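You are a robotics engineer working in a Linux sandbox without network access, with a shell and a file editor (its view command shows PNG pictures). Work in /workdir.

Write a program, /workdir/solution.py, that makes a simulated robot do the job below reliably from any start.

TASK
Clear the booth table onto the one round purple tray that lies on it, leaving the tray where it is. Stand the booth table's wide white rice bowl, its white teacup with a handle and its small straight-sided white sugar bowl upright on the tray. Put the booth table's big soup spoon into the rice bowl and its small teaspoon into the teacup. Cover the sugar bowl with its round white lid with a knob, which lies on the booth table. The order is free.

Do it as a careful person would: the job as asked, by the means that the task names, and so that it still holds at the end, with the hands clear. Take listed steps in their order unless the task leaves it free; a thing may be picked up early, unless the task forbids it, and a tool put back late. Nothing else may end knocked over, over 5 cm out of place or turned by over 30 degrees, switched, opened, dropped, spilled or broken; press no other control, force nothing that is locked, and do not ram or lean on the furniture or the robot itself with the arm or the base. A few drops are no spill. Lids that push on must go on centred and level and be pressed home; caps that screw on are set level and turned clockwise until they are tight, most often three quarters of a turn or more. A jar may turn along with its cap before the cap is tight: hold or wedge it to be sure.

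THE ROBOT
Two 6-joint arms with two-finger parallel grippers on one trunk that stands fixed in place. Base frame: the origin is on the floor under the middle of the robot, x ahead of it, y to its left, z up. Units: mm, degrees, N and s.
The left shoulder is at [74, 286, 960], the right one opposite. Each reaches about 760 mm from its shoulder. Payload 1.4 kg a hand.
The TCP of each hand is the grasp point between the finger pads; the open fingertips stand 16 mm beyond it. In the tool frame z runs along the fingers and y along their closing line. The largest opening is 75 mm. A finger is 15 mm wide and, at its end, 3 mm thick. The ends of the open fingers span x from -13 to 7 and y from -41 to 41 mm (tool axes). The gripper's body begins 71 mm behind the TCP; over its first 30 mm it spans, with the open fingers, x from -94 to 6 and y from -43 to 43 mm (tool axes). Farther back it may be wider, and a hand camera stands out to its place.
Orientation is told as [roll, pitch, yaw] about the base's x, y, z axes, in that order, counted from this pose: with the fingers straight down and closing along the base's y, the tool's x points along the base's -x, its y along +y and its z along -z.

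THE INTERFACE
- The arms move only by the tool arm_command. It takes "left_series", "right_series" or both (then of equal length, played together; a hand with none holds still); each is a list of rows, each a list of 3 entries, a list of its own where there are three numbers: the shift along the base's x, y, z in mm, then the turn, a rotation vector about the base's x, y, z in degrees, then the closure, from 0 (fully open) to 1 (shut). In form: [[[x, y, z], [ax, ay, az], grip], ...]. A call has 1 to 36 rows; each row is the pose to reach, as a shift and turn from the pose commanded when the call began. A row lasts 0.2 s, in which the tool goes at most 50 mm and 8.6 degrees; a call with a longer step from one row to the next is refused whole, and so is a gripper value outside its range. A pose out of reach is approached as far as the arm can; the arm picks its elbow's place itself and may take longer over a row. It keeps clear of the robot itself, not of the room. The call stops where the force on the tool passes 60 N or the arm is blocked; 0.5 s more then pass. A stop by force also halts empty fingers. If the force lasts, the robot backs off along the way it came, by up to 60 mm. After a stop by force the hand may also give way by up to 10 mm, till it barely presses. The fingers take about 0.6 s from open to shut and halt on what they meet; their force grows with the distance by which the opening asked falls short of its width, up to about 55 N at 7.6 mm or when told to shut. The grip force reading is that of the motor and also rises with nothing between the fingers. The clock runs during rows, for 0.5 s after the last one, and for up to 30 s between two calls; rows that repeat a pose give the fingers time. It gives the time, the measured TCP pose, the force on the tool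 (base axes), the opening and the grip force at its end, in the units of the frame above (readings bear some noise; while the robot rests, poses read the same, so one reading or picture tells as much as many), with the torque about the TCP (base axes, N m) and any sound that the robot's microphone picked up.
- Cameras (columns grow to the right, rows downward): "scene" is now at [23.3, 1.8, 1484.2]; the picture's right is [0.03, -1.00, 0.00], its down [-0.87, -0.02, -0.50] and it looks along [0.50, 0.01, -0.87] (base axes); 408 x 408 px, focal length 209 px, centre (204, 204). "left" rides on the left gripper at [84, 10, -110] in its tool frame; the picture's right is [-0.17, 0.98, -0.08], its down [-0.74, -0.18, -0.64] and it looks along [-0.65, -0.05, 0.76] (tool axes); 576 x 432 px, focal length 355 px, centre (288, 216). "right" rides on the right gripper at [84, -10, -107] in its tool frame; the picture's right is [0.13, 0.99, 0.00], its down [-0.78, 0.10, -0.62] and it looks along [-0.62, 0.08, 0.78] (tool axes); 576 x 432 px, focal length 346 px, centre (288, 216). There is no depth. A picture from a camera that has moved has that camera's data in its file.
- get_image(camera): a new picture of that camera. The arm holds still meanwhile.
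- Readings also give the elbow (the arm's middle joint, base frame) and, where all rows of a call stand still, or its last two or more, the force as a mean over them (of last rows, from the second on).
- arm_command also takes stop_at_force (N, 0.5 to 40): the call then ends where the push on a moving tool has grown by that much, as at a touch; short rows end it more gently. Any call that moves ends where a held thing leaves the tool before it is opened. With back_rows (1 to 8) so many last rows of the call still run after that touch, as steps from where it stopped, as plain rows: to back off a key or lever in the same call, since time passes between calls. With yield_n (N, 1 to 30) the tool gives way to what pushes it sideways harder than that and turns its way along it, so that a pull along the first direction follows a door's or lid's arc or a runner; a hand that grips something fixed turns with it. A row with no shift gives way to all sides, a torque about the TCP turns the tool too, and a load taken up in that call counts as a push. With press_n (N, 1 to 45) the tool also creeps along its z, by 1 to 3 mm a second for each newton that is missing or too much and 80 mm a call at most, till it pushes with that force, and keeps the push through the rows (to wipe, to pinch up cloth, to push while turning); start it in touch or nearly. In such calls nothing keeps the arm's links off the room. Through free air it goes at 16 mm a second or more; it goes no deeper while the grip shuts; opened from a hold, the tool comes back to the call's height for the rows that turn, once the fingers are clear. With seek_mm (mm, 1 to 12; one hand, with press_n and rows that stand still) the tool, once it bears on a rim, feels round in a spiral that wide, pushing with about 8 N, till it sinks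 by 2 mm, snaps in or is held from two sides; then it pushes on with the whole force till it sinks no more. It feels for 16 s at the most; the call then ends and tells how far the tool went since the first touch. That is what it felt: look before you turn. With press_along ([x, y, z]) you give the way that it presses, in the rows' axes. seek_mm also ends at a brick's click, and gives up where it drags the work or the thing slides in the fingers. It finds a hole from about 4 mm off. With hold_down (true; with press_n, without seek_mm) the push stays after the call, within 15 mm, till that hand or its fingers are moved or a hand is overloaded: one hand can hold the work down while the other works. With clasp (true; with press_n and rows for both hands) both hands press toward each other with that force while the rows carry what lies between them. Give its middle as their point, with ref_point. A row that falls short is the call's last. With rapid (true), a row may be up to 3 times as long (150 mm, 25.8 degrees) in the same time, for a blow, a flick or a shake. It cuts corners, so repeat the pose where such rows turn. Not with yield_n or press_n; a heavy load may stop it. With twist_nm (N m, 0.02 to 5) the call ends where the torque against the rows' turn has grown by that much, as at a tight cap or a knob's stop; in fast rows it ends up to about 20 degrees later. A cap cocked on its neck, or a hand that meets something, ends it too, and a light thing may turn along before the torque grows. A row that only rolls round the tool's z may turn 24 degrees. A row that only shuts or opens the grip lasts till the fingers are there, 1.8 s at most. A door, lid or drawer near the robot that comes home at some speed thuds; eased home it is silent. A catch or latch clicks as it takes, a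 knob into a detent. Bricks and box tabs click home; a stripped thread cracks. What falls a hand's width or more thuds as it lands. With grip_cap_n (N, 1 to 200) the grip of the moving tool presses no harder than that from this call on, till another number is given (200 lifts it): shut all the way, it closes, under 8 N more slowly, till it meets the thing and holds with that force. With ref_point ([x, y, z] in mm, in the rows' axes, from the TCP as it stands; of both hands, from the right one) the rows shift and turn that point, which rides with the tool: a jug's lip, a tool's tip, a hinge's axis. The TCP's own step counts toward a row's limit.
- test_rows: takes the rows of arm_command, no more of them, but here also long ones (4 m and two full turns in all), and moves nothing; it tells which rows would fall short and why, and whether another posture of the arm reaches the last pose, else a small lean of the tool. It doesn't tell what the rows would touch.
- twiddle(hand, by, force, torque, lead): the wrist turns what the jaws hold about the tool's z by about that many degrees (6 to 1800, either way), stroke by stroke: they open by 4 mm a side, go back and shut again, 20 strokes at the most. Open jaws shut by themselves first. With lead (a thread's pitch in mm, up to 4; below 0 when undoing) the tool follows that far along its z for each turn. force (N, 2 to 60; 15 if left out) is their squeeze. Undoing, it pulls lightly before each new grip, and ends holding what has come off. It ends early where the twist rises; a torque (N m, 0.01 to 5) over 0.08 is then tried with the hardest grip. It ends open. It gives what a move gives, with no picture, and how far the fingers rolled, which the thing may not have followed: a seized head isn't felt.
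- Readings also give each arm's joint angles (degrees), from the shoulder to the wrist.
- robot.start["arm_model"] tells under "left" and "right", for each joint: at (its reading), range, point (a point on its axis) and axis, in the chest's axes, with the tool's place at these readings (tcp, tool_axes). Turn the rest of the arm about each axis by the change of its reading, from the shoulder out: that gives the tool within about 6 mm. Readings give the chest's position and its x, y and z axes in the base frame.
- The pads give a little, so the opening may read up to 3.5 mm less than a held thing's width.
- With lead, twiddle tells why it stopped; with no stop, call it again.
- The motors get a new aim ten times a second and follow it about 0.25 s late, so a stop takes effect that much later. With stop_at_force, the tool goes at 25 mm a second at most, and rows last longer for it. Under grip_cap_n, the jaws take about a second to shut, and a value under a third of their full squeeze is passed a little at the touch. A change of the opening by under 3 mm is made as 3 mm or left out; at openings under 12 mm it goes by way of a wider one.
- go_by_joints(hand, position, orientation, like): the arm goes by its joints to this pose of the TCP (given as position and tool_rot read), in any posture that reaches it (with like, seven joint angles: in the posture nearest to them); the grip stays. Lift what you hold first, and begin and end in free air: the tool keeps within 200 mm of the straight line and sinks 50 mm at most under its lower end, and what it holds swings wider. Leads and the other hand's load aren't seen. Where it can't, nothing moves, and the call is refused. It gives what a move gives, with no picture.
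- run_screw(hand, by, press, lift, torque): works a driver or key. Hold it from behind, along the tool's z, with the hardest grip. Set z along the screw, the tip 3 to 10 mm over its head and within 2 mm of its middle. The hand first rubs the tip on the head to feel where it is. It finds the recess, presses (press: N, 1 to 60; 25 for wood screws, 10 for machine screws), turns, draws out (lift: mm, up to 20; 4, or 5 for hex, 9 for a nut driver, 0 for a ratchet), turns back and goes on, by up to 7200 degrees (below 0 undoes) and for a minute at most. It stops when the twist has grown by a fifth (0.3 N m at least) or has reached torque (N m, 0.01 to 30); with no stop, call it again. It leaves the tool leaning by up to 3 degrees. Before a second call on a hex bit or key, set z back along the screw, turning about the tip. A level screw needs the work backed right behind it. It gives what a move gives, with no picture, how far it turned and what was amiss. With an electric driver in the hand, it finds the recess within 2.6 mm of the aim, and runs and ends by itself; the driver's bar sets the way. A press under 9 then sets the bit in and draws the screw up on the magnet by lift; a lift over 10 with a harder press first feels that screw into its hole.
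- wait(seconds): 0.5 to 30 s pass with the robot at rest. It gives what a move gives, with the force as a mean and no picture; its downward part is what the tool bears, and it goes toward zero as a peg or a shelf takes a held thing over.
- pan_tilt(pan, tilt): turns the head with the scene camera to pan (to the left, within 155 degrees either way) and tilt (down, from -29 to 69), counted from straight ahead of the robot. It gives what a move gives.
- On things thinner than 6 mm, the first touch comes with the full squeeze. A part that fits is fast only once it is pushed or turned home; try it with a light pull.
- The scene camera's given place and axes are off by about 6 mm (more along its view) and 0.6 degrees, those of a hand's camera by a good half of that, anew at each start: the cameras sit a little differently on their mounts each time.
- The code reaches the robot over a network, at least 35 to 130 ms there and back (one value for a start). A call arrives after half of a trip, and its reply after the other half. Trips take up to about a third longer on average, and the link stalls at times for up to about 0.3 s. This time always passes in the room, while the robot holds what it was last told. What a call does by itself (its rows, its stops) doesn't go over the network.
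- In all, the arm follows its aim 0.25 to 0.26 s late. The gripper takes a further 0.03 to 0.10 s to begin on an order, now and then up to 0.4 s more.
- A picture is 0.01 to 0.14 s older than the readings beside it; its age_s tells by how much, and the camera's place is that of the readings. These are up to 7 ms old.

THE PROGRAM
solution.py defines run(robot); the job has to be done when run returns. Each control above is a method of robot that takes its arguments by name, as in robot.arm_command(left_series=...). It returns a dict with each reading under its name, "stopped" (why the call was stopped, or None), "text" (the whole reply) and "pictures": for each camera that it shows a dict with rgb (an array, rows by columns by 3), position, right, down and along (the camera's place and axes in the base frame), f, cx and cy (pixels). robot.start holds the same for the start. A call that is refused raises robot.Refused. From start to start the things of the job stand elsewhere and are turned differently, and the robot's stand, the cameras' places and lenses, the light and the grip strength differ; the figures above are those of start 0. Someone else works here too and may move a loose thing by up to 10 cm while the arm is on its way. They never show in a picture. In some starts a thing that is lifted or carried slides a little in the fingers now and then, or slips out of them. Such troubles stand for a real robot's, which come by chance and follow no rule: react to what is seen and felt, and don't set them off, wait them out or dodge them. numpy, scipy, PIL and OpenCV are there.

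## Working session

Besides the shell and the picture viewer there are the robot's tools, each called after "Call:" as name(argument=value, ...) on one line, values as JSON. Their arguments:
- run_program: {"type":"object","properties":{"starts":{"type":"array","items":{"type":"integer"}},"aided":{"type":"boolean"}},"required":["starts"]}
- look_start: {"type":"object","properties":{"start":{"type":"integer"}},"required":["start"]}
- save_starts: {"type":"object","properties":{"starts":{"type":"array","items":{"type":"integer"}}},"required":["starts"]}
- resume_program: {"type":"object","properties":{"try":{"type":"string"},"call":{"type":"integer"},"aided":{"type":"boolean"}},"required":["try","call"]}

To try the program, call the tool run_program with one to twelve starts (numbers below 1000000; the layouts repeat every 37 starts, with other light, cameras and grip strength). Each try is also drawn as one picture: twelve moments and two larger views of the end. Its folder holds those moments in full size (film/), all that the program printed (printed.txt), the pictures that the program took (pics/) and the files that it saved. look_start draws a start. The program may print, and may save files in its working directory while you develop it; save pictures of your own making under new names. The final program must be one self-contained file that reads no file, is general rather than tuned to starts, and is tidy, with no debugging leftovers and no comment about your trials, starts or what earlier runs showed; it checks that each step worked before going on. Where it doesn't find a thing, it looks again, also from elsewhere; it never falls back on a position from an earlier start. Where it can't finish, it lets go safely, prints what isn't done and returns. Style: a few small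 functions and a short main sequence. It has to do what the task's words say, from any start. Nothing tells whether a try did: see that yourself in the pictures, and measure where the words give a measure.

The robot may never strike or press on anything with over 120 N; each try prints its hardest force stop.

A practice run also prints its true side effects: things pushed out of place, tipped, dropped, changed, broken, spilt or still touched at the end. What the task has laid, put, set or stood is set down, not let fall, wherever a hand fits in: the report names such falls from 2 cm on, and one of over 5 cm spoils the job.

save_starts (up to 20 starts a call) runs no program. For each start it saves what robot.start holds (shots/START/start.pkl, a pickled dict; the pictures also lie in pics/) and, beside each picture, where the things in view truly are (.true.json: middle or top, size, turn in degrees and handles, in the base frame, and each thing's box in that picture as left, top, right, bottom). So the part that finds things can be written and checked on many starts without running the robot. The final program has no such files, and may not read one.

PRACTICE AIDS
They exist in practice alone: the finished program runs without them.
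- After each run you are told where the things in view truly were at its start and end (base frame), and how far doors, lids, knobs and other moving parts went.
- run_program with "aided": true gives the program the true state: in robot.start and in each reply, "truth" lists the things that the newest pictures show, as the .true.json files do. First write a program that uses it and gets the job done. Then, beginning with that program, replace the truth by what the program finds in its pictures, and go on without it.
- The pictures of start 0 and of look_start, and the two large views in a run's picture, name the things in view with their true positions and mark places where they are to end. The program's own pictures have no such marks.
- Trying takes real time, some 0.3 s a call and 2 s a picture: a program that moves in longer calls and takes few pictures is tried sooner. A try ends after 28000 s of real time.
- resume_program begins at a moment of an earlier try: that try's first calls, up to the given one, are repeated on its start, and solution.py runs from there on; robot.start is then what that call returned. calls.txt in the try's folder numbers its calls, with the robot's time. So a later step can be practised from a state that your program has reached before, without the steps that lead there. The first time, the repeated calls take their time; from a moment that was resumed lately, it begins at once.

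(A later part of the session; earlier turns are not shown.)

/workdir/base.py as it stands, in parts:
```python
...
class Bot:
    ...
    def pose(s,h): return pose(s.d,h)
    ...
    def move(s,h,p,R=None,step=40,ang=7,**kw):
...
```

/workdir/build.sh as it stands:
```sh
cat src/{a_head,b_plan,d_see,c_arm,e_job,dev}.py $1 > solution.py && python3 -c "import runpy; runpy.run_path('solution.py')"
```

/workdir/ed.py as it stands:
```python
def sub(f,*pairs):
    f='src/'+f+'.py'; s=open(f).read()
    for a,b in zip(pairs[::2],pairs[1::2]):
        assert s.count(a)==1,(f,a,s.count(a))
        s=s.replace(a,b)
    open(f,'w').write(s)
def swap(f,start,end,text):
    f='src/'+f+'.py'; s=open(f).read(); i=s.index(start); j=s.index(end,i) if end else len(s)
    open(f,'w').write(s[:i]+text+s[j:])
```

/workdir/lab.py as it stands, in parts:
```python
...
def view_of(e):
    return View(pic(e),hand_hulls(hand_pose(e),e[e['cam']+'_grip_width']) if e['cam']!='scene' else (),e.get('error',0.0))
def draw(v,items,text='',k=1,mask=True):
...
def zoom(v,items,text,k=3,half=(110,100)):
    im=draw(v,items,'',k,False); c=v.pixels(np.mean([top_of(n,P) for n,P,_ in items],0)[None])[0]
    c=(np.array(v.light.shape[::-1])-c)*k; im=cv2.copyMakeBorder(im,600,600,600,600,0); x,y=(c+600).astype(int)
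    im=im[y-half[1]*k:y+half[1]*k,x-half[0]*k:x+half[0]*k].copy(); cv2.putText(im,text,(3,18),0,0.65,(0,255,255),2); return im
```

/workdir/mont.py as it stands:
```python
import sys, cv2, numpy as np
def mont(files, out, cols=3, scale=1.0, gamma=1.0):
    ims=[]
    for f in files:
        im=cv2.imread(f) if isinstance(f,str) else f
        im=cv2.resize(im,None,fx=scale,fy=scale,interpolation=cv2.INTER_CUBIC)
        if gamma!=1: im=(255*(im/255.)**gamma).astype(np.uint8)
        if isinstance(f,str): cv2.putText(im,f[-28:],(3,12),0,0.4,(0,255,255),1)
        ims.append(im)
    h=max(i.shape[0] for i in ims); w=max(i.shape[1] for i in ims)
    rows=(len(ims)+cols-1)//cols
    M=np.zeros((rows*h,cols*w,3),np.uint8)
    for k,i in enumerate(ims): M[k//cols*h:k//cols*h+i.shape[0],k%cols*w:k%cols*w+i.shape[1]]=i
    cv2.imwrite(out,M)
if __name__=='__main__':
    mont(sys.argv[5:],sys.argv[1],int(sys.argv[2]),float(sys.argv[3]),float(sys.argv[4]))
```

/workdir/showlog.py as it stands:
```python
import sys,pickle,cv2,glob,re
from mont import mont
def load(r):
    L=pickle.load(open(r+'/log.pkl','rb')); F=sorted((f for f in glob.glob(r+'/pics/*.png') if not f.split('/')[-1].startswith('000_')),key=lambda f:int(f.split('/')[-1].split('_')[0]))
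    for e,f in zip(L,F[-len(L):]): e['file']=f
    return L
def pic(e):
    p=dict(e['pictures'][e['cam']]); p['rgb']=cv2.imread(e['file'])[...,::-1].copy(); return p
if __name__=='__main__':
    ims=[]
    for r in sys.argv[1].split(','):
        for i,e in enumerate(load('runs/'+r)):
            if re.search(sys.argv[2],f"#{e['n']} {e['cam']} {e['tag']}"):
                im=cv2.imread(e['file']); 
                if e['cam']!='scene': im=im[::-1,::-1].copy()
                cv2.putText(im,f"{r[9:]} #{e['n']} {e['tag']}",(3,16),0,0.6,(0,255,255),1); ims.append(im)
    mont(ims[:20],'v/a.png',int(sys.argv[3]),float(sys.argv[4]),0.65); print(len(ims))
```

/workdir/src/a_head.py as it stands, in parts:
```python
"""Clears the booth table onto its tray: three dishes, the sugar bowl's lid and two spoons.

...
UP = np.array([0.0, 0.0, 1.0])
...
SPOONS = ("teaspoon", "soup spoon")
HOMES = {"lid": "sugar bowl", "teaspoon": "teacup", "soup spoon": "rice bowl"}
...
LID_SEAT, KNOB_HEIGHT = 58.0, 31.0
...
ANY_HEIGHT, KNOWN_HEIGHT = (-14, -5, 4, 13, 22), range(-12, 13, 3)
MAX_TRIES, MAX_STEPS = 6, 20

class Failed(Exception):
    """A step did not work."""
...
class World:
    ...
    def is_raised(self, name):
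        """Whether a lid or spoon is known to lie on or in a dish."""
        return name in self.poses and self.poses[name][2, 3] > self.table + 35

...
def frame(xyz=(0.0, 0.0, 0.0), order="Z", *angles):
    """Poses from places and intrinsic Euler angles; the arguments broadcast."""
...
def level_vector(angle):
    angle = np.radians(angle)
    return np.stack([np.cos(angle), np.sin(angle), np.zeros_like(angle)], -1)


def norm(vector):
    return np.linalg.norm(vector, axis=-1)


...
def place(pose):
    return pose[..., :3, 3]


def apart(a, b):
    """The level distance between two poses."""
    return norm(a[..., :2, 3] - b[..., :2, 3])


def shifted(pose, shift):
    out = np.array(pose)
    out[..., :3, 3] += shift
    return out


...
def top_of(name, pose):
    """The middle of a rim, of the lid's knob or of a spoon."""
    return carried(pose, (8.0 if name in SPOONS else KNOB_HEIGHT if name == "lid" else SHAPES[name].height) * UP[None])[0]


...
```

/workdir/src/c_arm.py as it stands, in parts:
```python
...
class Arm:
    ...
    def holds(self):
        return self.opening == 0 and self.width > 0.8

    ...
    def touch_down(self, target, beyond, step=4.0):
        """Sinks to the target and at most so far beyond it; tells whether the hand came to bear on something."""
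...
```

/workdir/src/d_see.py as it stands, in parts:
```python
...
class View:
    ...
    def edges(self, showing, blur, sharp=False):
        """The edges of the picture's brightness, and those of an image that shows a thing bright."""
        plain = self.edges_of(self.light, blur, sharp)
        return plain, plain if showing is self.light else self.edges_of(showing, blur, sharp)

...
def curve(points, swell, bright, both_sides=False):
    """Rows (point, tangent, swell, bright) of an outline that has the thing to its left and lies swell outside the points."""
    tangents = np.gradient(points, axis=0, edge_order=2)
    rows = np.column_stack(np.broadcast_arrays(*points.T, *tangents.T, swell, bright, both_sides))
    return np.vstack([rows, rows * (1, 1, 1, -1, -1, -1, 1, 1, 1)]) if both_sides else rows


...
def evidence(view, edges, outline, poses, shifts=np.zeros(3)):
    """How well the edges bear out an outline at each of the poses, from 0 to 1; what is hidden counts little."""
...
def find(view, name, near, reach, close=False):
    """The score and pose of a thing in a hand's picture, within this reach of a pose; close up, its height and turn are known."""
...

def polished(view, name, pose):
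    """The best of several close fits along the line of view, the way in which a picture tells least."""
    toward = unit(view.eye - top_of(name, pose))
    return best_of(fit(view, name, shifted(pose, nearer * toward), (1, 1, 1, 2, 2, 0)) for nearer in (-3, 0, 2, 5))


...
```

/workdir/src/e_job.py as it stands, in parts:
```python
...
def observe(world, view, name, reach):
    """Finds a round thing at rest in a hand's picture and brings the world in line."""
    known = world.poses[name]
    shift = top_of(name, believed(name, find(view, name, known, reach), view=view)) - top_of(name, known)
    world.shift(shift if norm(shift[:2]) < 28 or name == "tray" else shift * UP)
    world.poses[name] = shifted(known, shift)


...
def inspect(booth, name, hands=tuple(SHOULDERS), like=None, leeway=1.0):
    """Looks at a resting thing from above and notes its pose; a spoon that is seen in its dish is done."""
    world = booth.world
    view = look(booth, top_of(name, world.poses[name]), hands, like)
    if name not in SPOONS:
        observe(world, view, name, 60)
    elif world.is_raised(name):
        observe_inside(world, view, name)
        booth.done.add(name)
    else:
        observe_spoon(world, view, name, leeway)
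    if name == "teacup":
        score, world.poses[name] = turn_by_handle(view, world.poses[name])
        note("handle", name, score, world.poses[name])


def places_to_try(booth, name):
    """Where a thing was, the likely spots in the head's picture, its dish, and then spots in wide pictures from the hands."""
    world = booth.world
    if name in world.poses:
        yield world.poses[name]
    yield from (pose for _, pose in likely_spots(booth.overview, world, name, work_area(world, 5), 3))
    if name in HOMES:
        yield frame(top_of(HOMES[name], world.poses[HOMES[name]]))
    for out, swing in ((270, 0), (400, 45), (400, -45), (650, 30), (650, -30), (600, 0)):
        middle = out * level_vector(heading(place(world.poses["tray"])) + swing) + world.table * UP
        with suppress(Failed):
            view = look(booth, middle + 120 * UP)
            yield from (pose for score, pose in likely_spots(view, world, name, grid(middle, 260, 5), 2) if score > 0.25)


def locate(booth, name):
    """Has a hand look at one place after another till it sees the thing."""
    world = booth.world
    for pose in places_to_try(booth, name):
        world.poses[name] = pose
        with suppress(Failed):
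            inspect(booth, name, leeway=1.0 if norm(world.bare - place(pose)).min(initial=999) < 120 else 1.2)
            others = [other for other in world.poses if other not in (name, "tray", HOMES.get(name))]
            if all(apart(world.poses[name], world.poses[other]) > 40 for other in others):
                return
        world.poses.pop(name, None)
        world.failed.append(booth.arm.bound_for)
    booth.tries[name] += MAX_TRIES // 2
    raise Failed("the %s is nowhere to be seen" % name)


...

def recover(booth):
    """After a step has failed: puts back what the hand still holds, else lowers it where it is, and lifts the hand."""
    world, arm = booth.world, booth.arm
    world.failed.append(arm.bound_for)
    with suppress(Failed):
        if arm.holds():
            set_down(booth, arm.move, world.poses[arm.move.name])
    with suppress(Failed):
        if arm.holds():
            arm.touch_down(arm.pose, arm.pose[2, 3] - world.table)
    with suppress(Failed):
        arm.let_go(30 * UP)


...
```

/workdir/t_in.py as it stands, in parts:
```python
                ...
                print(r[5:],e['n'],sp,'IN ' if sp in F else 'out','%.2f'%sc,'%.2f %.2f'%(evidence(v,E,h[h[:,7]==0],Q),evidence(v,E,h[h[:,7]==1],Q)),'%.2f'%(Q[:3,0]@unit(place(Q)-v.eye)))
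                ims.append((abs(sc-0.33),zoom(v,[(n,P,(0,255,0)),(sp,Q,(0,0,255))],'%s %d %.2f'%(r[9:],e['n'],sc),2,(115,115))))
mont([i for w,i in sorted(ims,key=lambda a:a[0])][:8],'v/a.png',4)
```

```bash
cd /workdir && cat > t_lidfp.py <<'EOF'
from lab import *
ims=[]
for r in sorted(glob.glob('runs/'+sys.argv[1])):
    for e in load(r):
        F={n:P for n,P,s,w in e['found'] if w=='observe'}
        for n,P in F.items():
            if e['cam']!='scene' and (n=='sugar bowl' or n=='lid' and P[2,3]>800):
                v=view_of(e)
                if norm(v.eye-place(P))<270 or e[e['cam']+'_grip_width']<70: continue
                B=frame(place(P)-(LID_SEAT*UP if n=='lid' else 0))
                sc,Q=find(v,'lid',shifted(B,LID_SEAT*UP),36); sb,S=find(v,'sugar bowl',B,36)
                E=v.edges(v.light,1.2); inner=curve((36.7*level_vector(np.arange(0,360,5.))+63*UP)[::-1],2.2,1)
                print(r[5:],e['n'],n[:3],'%.2f lid %.2f bowl %.2f'%(sc-sb,sc,sb),'inner %.2f'%(evidence(v,E,inner,S)))
                ims.append((abs(sc-sb),zoom(v,[('lid',Q,(0,0,255)),('sugar bowl',S,(0,255,0))],'%s %d %.2f'%(r[9:],e['n'],sc-sb),3,(75,75))))
mont([i for w,i in sorted(ims,key=lambda a:a[0])][:8],'v/a.png',4)
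EOF
python3 t_lidfp.py '02[01]*' | sort -k3,3 -k4,4n | cut -c1-70
```

```text
020_start47 162 lid 0.10 lid 0.67 bowl 0.57 inner 0.02
020_start47 146 lid 0.14 lid 0.73 bowl 0.58 inner 0.03
021_start15 178 lid 0.18 lid 0.70 bowl 0.52 inner -0.01
020_start47 160 lid 0.20 lid 0.73 bowl 0.53 inner -0.04
020_start47 144 lid 0.25 lid 0.74 bowl 0.49 inner -0.07
021_start15 176 lid 0.29 lid 0.73 bowl 0.44 inner -0.08
021_start19 108 sug -0.29 lid 0.50 bowl 0.79 inner 0.85
021_start47 94 sug -0.27 lid 0.49 bowl 0.76 inner 0.83
020_start3 91 sug -0.26 lid 0.53 bowl 0.79 inner 0.85
020_start9 87 sug -0.22 lid 0.59 bowl 0.81 inner 0.78
021_start15 132 sug -0.22 lid 0.59 bowl 0.80 inner 0.85
020_start38 133 sug -0.21 lid 0.59 bowl 0.79 inner 0.84
020_start38 10 sug -0.20 lid 0.61 bowl 0.81 inner 0.85
020_start47 107 sug -0.20 lid 0.61 bowl 0.81 inner 0.85
020_start38 151 sug -0.19 lid 0.61 bowl 0.80 inner 0.81
020_start47 10 sug -0.19 lid 0.59 bowl 0.78 inner 0.79
021_start20 93 sug -0.19 lid 0.64 bowl 0.83 inner 0.87
021_start38 97 sug -0.19 lid 0.57 bowl 0.76 inner 0.77
021_start19 10 sug -0.18 lid 0.64 bowl 0.83 inner 0.86
020_start38 95 sug -0.17 lid 0.60 bowl 0.77 inner 0.80
021_start9 130 sug -0.17 lid 0.61 bowl 0.78 inner 0.71
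021_start15 10 sug -0.16 lid 0.66 bowl 0.82 inner 0.88
021_start9 68 sug -0.16 lid 0.60 bowl 0.76 inner 0.83
021_start9 80 sug -0.16 lid 0.63 bowl 0.78 inner 0.73
021_start38 10 sug -0.15 lid 0.66 bowl 0.81 inner 0.83
021_start47 40 sug -0.15 lid 0.62 bowl 0.77 inner 0.86
020_start38 113 sug -0.14 lid 0.62 bowl 0.76 inner 0.83
020_start3 10 sug -0.13 lid 0.67 bowl 0.79 inner 0.89
020_start9 10 sug -0.12 lid 0.71 bowl 0.83 inner 0.86
021_start15 24 sug -0.11 lid 0.70 bowl 0.81 inner 0.86
021_start20 128 sug -0.08 lid 0.75 bowl 0.83 inner 0.86
021_start20 10 sug -0.07 lid 0.72 bowl 0.80 inner 0.84
```

View /workdir/v/a.png

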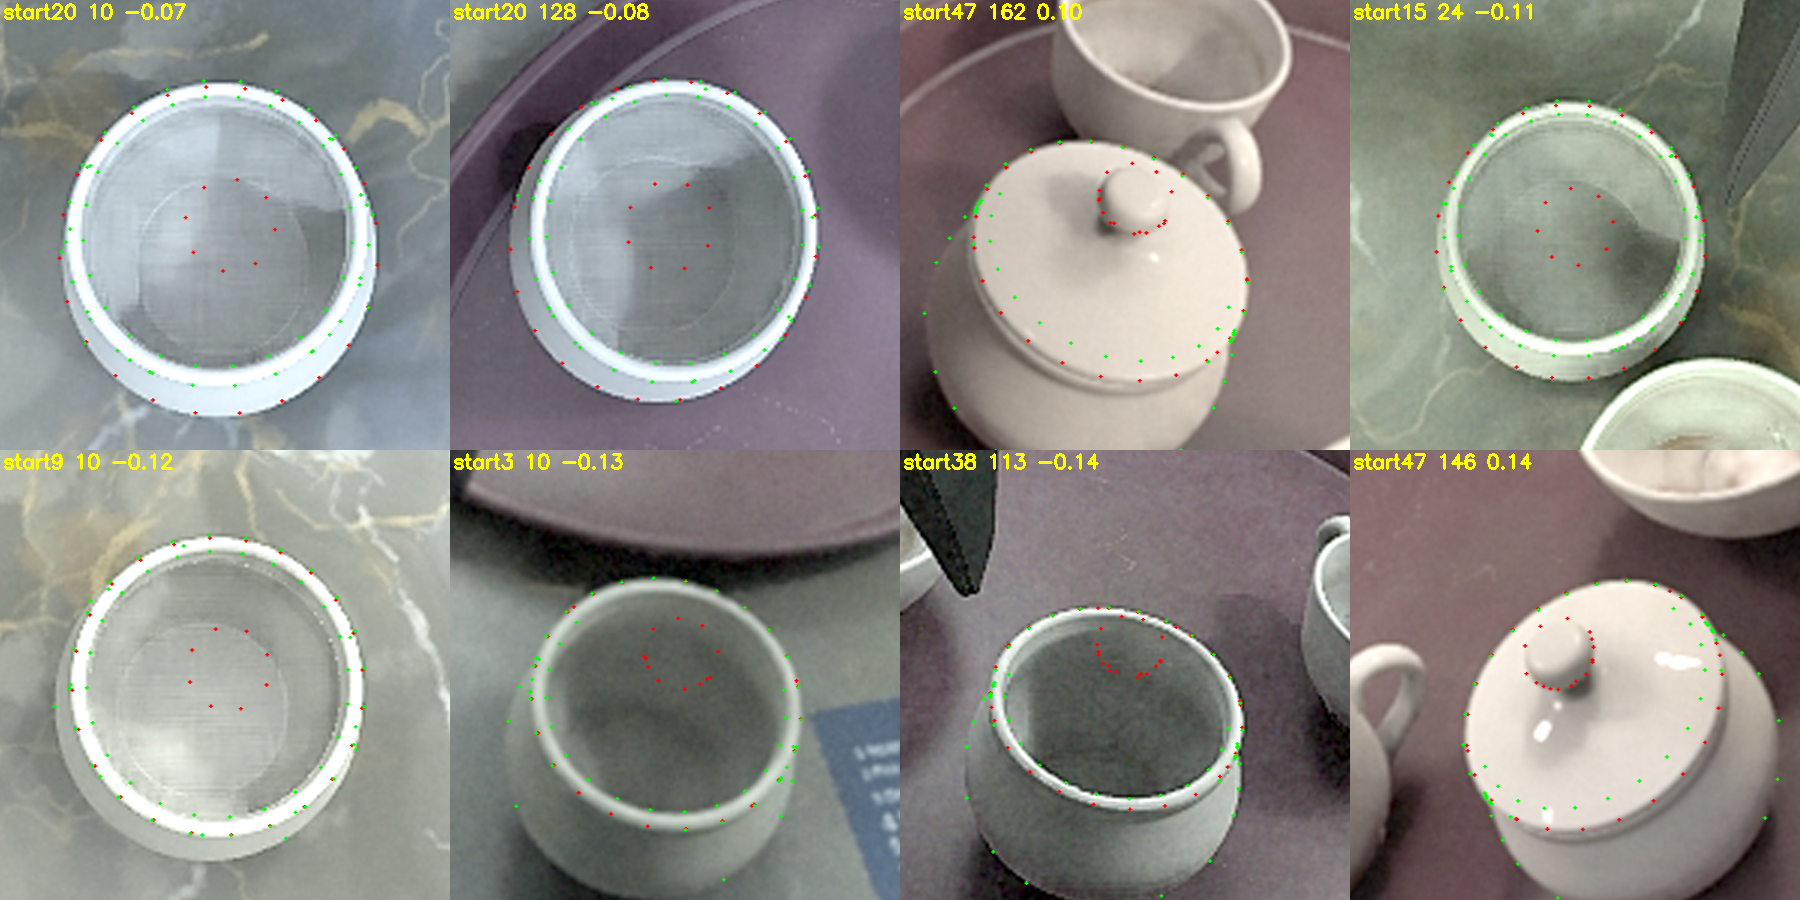

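```bash
cd /workdir && cat > e23.py <<'EOF'
from ed import *
sub('e_job',
'''    if name not in SPOONS:
        observe(world, view, name, 60)
''','''    if name == "lid" and world.is_raised(name) and is_open(view, world.poses["sugar bowl"]):
        raise Failed("the sugar bowl is open")
    if name not in SPOONS:
        observe(world, view, name, 60)
''',
'''            if all(apart(world.poses[name], world.poses[other]) > 40 for other in others):''',
'''            if name in booth.done or all(apart(world.poses[name], world.poses[other]) > 40 for other in others):''',
'''        yield frame(top_of(HOMES[name], world.poses[HOMES[name]]))
''','''        yield shifted(world.poses[HOMES[name]], LID_SEAT * UP)
''',
'''def recover(booth):''','''def note_slip(world, arm):
    """A thing that has left the fingers may lie where it was or at its dish, if the hand is there; else its place is unknown."""
    name, lies = arm.move.name, arm.pose @ np.linalg.inv(arm.move.hold)
    if name in HOMES and apart(lies, world.poses[HOMES[name]]) < 60:
        world.poses[name] = shifted(world.poses[HOMES[name]], LID_SEAT * UP)
    elif apart(lies, world.poses[name]) > 40:
        del world.poses[name]


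def recover(booth):''',
'''            arm.touch_down(arm.pose, arm.pose[2, 3] - world.table)
''','''            arm.touch_down(arm.pose, arm.pose[2, 3] - world.table)
    if arm.weight and not arm.holds():
        note_slip(world, arm)
''')
sub('d_see','''def polished(''','''def is_open(view, bowl):
    """Whether the sugar bowl's rim suits a hand's picture better than the lid in its place."""
    return find(view, "sugar bowl", bowl, 36)[0] > find(view, "lid", shifted(bowl, LID_SEAT * UP), 36)[0]


def polished(''')
sub('a_head','MAX_TRIES, MAX_STEPS = 6, 20','MAX_TRIES, MAX_STEPS = 6, 24')
EOF
python3 e23.py && bash build.sh
```

```text
(no output)
```

Call:
run_program(starts=[21,24,26,43,44,50], aided=true)

```text
start 21: the program ran to its end; ended at 497 s after 240 calls; force stops 0; side effects: none; picture: runs/022_start21/film.png
truly, at the start (base frame, mm): used rice bowl middle [477.0, -222.0, 777.0], turned 148.0 degrees; tray top [763.0, -47.0, 751.0], turned 34.0 degrees; used teacup middle [336.0, -67.0, 778.0], turned 29.0 degrees; sugar bowl middle [399.0, 29.0, 779.0], turned -14.0 degrees; sugar bowl lid middle [617.0, -328.0, 765.0], turned 44.0 degrees; used soup spoon middle [659.0, 196.0, 756.0], turned 32.0 degrees; teaspoon middle [343.0, 152.0, 754.0], turned -169.0 degrees; ordering sticker middle [621.0, -358.0, 747.0], turned -40.0 degrees
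truly, at the end (base frame, mm): used rice bowl middle [747.0, -182.0, 781.0], turned 149.0 degrees; tray top [763.0, -47.0, 751.0], turned 34.0 degrees; used teacup middle [714.0, 80.0, 782.0], turned 68.0 degrees; sugar bowl middle [652.0, -63.0, 783.0], turned -11.0 degrees; sugar bowl lid middle [652.0, -64.0, 827.0], turned 42.0 degrees; used soup spoon middle [757.0, -135.0, 804.0], turned -100.0 degrees; teaspoon middle [722.0, 40.0, 805.0], turned 110.0 degrees
124    lid gape 2.2 score 0.72 [1.5 0.8 0.4] [ 0. -1. 44.]
real 676s

start 24: the program ran to its end; ended at 690 s after 327 calls; force stops 0; side effects: none; picture: runs/022_start24/film.png
truly, at the start (base frame, mm): used rice bowl middle [474.0, -250.0, 784.0], turned -81.0 degrees; tray top [777.0, -115.0, 758.0], turned 38.0 degrees; used teacup middle [304.0, -66.0, 785.0], turned 108.0 degrees; sugar bowl middle [457.0, 26.0, 787.0], turned -59.0 degrees; sugar bowl lid middle [619.0, -365.0, 773.0], turned 41.0 degrees; used soup spoon middle [607.0, 168.0, 763.0], turned 34.0 degrees; teaspoon middle [404.0, 155.0, 761.0], turned 144.0 degrees; ordering sticker middle [621.0, -395.0, 754.0], turned -43.0 degrees
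truly, at the end (base frame, mm): used rice bowl middle [774.0, -224.0, 788.0], turned -86.0 degrees; tray top [777.0, -115.0, 758.0], turned 38.0 degrees; used teacup middle [703.0, -11.0, 789.0], turned 44.0 degrees; sugar bowl middle [663.0, -137.0, 791.0], turned -55.0 degrees; sugar bowl lid middle [663.0, -138.0, 834.0], turned 41.0 degrees; used soup spoon middle [768.0, -272.0, 812.0], turned 80.0 degrees; teaspoon middle [700.0, -50.0, 813.0], turned 107.0 degrees; bamboo caddy middle [-78.0, 809.0, 774.0], turned 41.0 degrees
36 Trouble: there is no room within reach on the tray
69 Trouble: there is no room within reach on the tray
78 Trouble: the teacup has moved
84 Trouble: there is no room within reach on the tray
93 Trouble: the teacup has moved
99 Trouble: there is no room within reach on the tray
104 Trouble: no hand can move the teacup
109 Trouble: there is no room within reach on the tray
114 Trouble: there is no room within reach on the tray
125 Trouble: the teacup is not where it should be
192    lid gape 0.9 score 0.70 [-1.   0.5 -1.3] [ 0. -1. 43.]
250 Trouble: the fingers missed the soup spoon
real 903s

start 26: the program ran to its end; ended at 465 s after 220 calls; force stops 0; side effects: none; picture: runs/022_start26/film.png
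truly, at the start (base frame, mm): used rice bowl middle [500.0, -197.0, 783.0], turned 36.0 degrees; used teacup middle [300.0, -200.0, 784.0], turned 151.0 degrees; sugar bowl middle [271.0, -443.0, 785.0], turned -14.0 degrees; sugar bowl lid middle [274.0, -612.0, 771.0], turned 0.0 degrees; used soup spoon middle [680.0, -215.0, 762.0], turned 84.0 degrees; teaspoon middle [419.0, 39.0, 760.0], turned -42.0 degrees; ordering sticker middle [255.0, -636.0, 753.0], turned -84.0 degrees; serving tray middle [585.0, -576.0, 767.0], turned 76.0 degrees
truly, at the end (base frame, mm): used rice bowl middle [520.0, -470.0, 787.0], turned 36.0 degrees; tray top [585.0, -576.0, 757.0], turned 76.0 degrees; used teacup middle [623.0, -461.0, 788.0], turned -113.0 degrees; sugar bowl middle [492.0, -589.0, 789.0], turned -11.0 degrees; sugar bowl lid middle [492.0, -589.0, 833.0], turned 0.0 degrees; used soup spoon middle [561.0, -444.0, 810.0], turned -149.0 degrees; teaspoon middle [647.0, -476.0, 812.0], turned 116.0 degrees; toothpick holder lid middle [601.0, 642.0, 818.0], turned 0.0 degrees; toothpick holder middle [601.0, 642.0, 785.0], turned 0.0 degrees; bamboo caddy middle [521.0, 731.0, 773.0], turned 0.0 degrees; napkin box middle [540.0, 786.0, 784.0], turned 1.0 degrees
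138    lid gape -0.3 score 0.69 [ 3.1 -2.6 -1.3] [ 0.  0. 44.]
real 657s

start 43: the program ran to its end; ended at 576 s after 274 calls; force stops 0; side effects: none; picture: runs/022_start43/film.png
truly, at the start (base frame, mm): used rice bowl middle [392.0, -172.0, 771.0], turned 0.0 degrees; tray top [666.0, -11.0, 745.0], turned 52.0 degrees; used teacup middle [340.0, -59.0, 772.0], turned 38.0 degrees; sugar bowl middle [316.0, 105.0, 774.0], turned 149.0 degrees; sugar bowl lid middle [518.0, -284.0, 760.0], turned 43.0 degrees; used soup spoon middle [357.0, 298.0, 750.0], turned -67.0 degrees; teaspoon middle [223.0, 200.0, 748.0], turned 7.0 degrees; ordering sticker middle [521.0, -314.0, 741.0], turned -41.0 degrees
truly, at the end (base frame, mm): used rice bowl middle [667.0, 108.0, 775.0], turned 47.0 degrees; tray top [666.0, -11.0, 745.0], turned 52.0 degrees; used teacup middle [559.0, 39.0, 776.0], turned 43.0 degrees; sugar bowl middle [606.0, -112.0, 778.0], turned 107.0 degrees; sugar bowl lid middle [606.0, -112.0, 821.0], turned 44.0 degrees; used soup spoon middle [697.0, 148.0, 799.0], turned -119.0 degrees; teaspoon middle [550.0, -1.0, 800.0], turned 84.0 degrees
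  !! 18 ['stopped in row 8 (right hand): the held thing left the tool; the commanded pose is now the measured one']
19    stayed [0.  0.  0.1]
19 Trouble: the right arm stopped: stopped in row 8 (right hand): the held thing left the tool; the commanded pose is now the measured one
156    lid gape 0.8 score 0.72 [ 5.3 -0.7 -0.5] [ 0.  0. 43.]
real 780s

start 44: the program ran to its end; ended at 612 s after 280 calls; force stops 0; side effects: none; picture: runs/022_start44/film.png
truly, at the start (base frame, mm): used rice bowl middle [418.0, -265.0, 786.0], turned 38.0 degrees; tray top [703.0, -99.0, 760.0], turned 24.0 degrees; used teacup middle [435.0, 142.0, 787.0], turned 140.0 degrees; sugar bowl middle [315.0, -17.0, 789.0], turned 39.0 degrees; sugar bowl lid middle [527.0, -373.0, 775.0], turned 38.0 degrees; used soup spoon middle [599.0, 149.0, 765.0], turned 29.0 degrees; teaspoon middle [214.0, 74.0, 763.0], turned 30.0 degrees; ordering sticker middle [527.0, -404.0, 756.0], turned -46.0 degrees
truly, at the end (base frame, mm): used rice bowl middle [751.0, -207.0, 790.0], turned 20.0 degrees; tray top [703.0, -99.0, 760.0], turned 24.0 degrees; used teacup middle [611.0, -4.0, 791.0], turned -165.0 degrees; sugar bowl middle [591.0, -146.0, 793.0], turned 23.0 degrees; sugar bowl lid middle [592.0, -146.0, 836.0], turned 38.0 degrees; used soup spoon middle [730.0, -251.0, 814.0], turned 59.0 degrees; teaspoon middle [644.0, -25.0, 815.0], turned 122.0 degrees
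128    lid gape -1.7 score 0.68 [ 4.4  1.2 -2.7] [ 1.  0. 43.]
139 Trouble: the teaspoon is not where it should be
  !! 151 ["right hand out of reach, approached as far as the arm can: row 14 (row 14: the arm would meet the robot's body; short by 38.0 mm and 0.0 degrees)"]
152    stayed [0.8 0.3 0.3]
152 Trouble: the right arm stopped: it fell short
real 837s

start 50: the program ran to its end; ended at 531 s after 248 calls; force stops 0; side effects: none; picture: runs/022_start50/film.png
truly, at the start (base frame, mm): used rice bowl middle [429.0, -107.0, 770.0], turned 56.0 degrees; tray top [685.0, 83.0, 744.0], turned -135.0 degrees; used teacup middle [304.0, 35.0, 771.0], turned -123.0 degrees; sugar bowl middle [392.0, 141.0, 773.0], turned -46.0 degrees; sugar bowl lid middle [569.0, -222.0, 759.0], turned 51.0 degrees; used soup spoon middle [521.0, 336.0, 749.0], turned -147.0 degrees; teaspoon middle [223.0, 314.0, 747.0], turned -18.0 degrees; ordering sticker middle [576.0, -252.0, 740.0], turned -34.0 degrees
truly, at the end (base frame, mm): used rice bowl middle [587.0, 149.0, 774.0], turned 101.0 degrees; tray top [685.0, 83.0, 744.0], turned -135.0 degrees; used teacup middle [685.0, -48.0, 775.0], turned -174.0 degrees; sugar bowl middle [578.0, 20.0, 777.0], turned -47.0 degrees; sugar bowl lid middle [579.0, 20.0, 820.0], turned 51.0 degrees; used soup spoon middle [641.0, 159.0, 800.0], turned -171.0 degrees; teaspoon middle [698.0, -15.0, 799.0], turned -91.0 degrees
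131    lid gape 1.8 score 0.73 [ 0.3  1.2 -0.2] [ 1.  0. 43.]
real 732s
```

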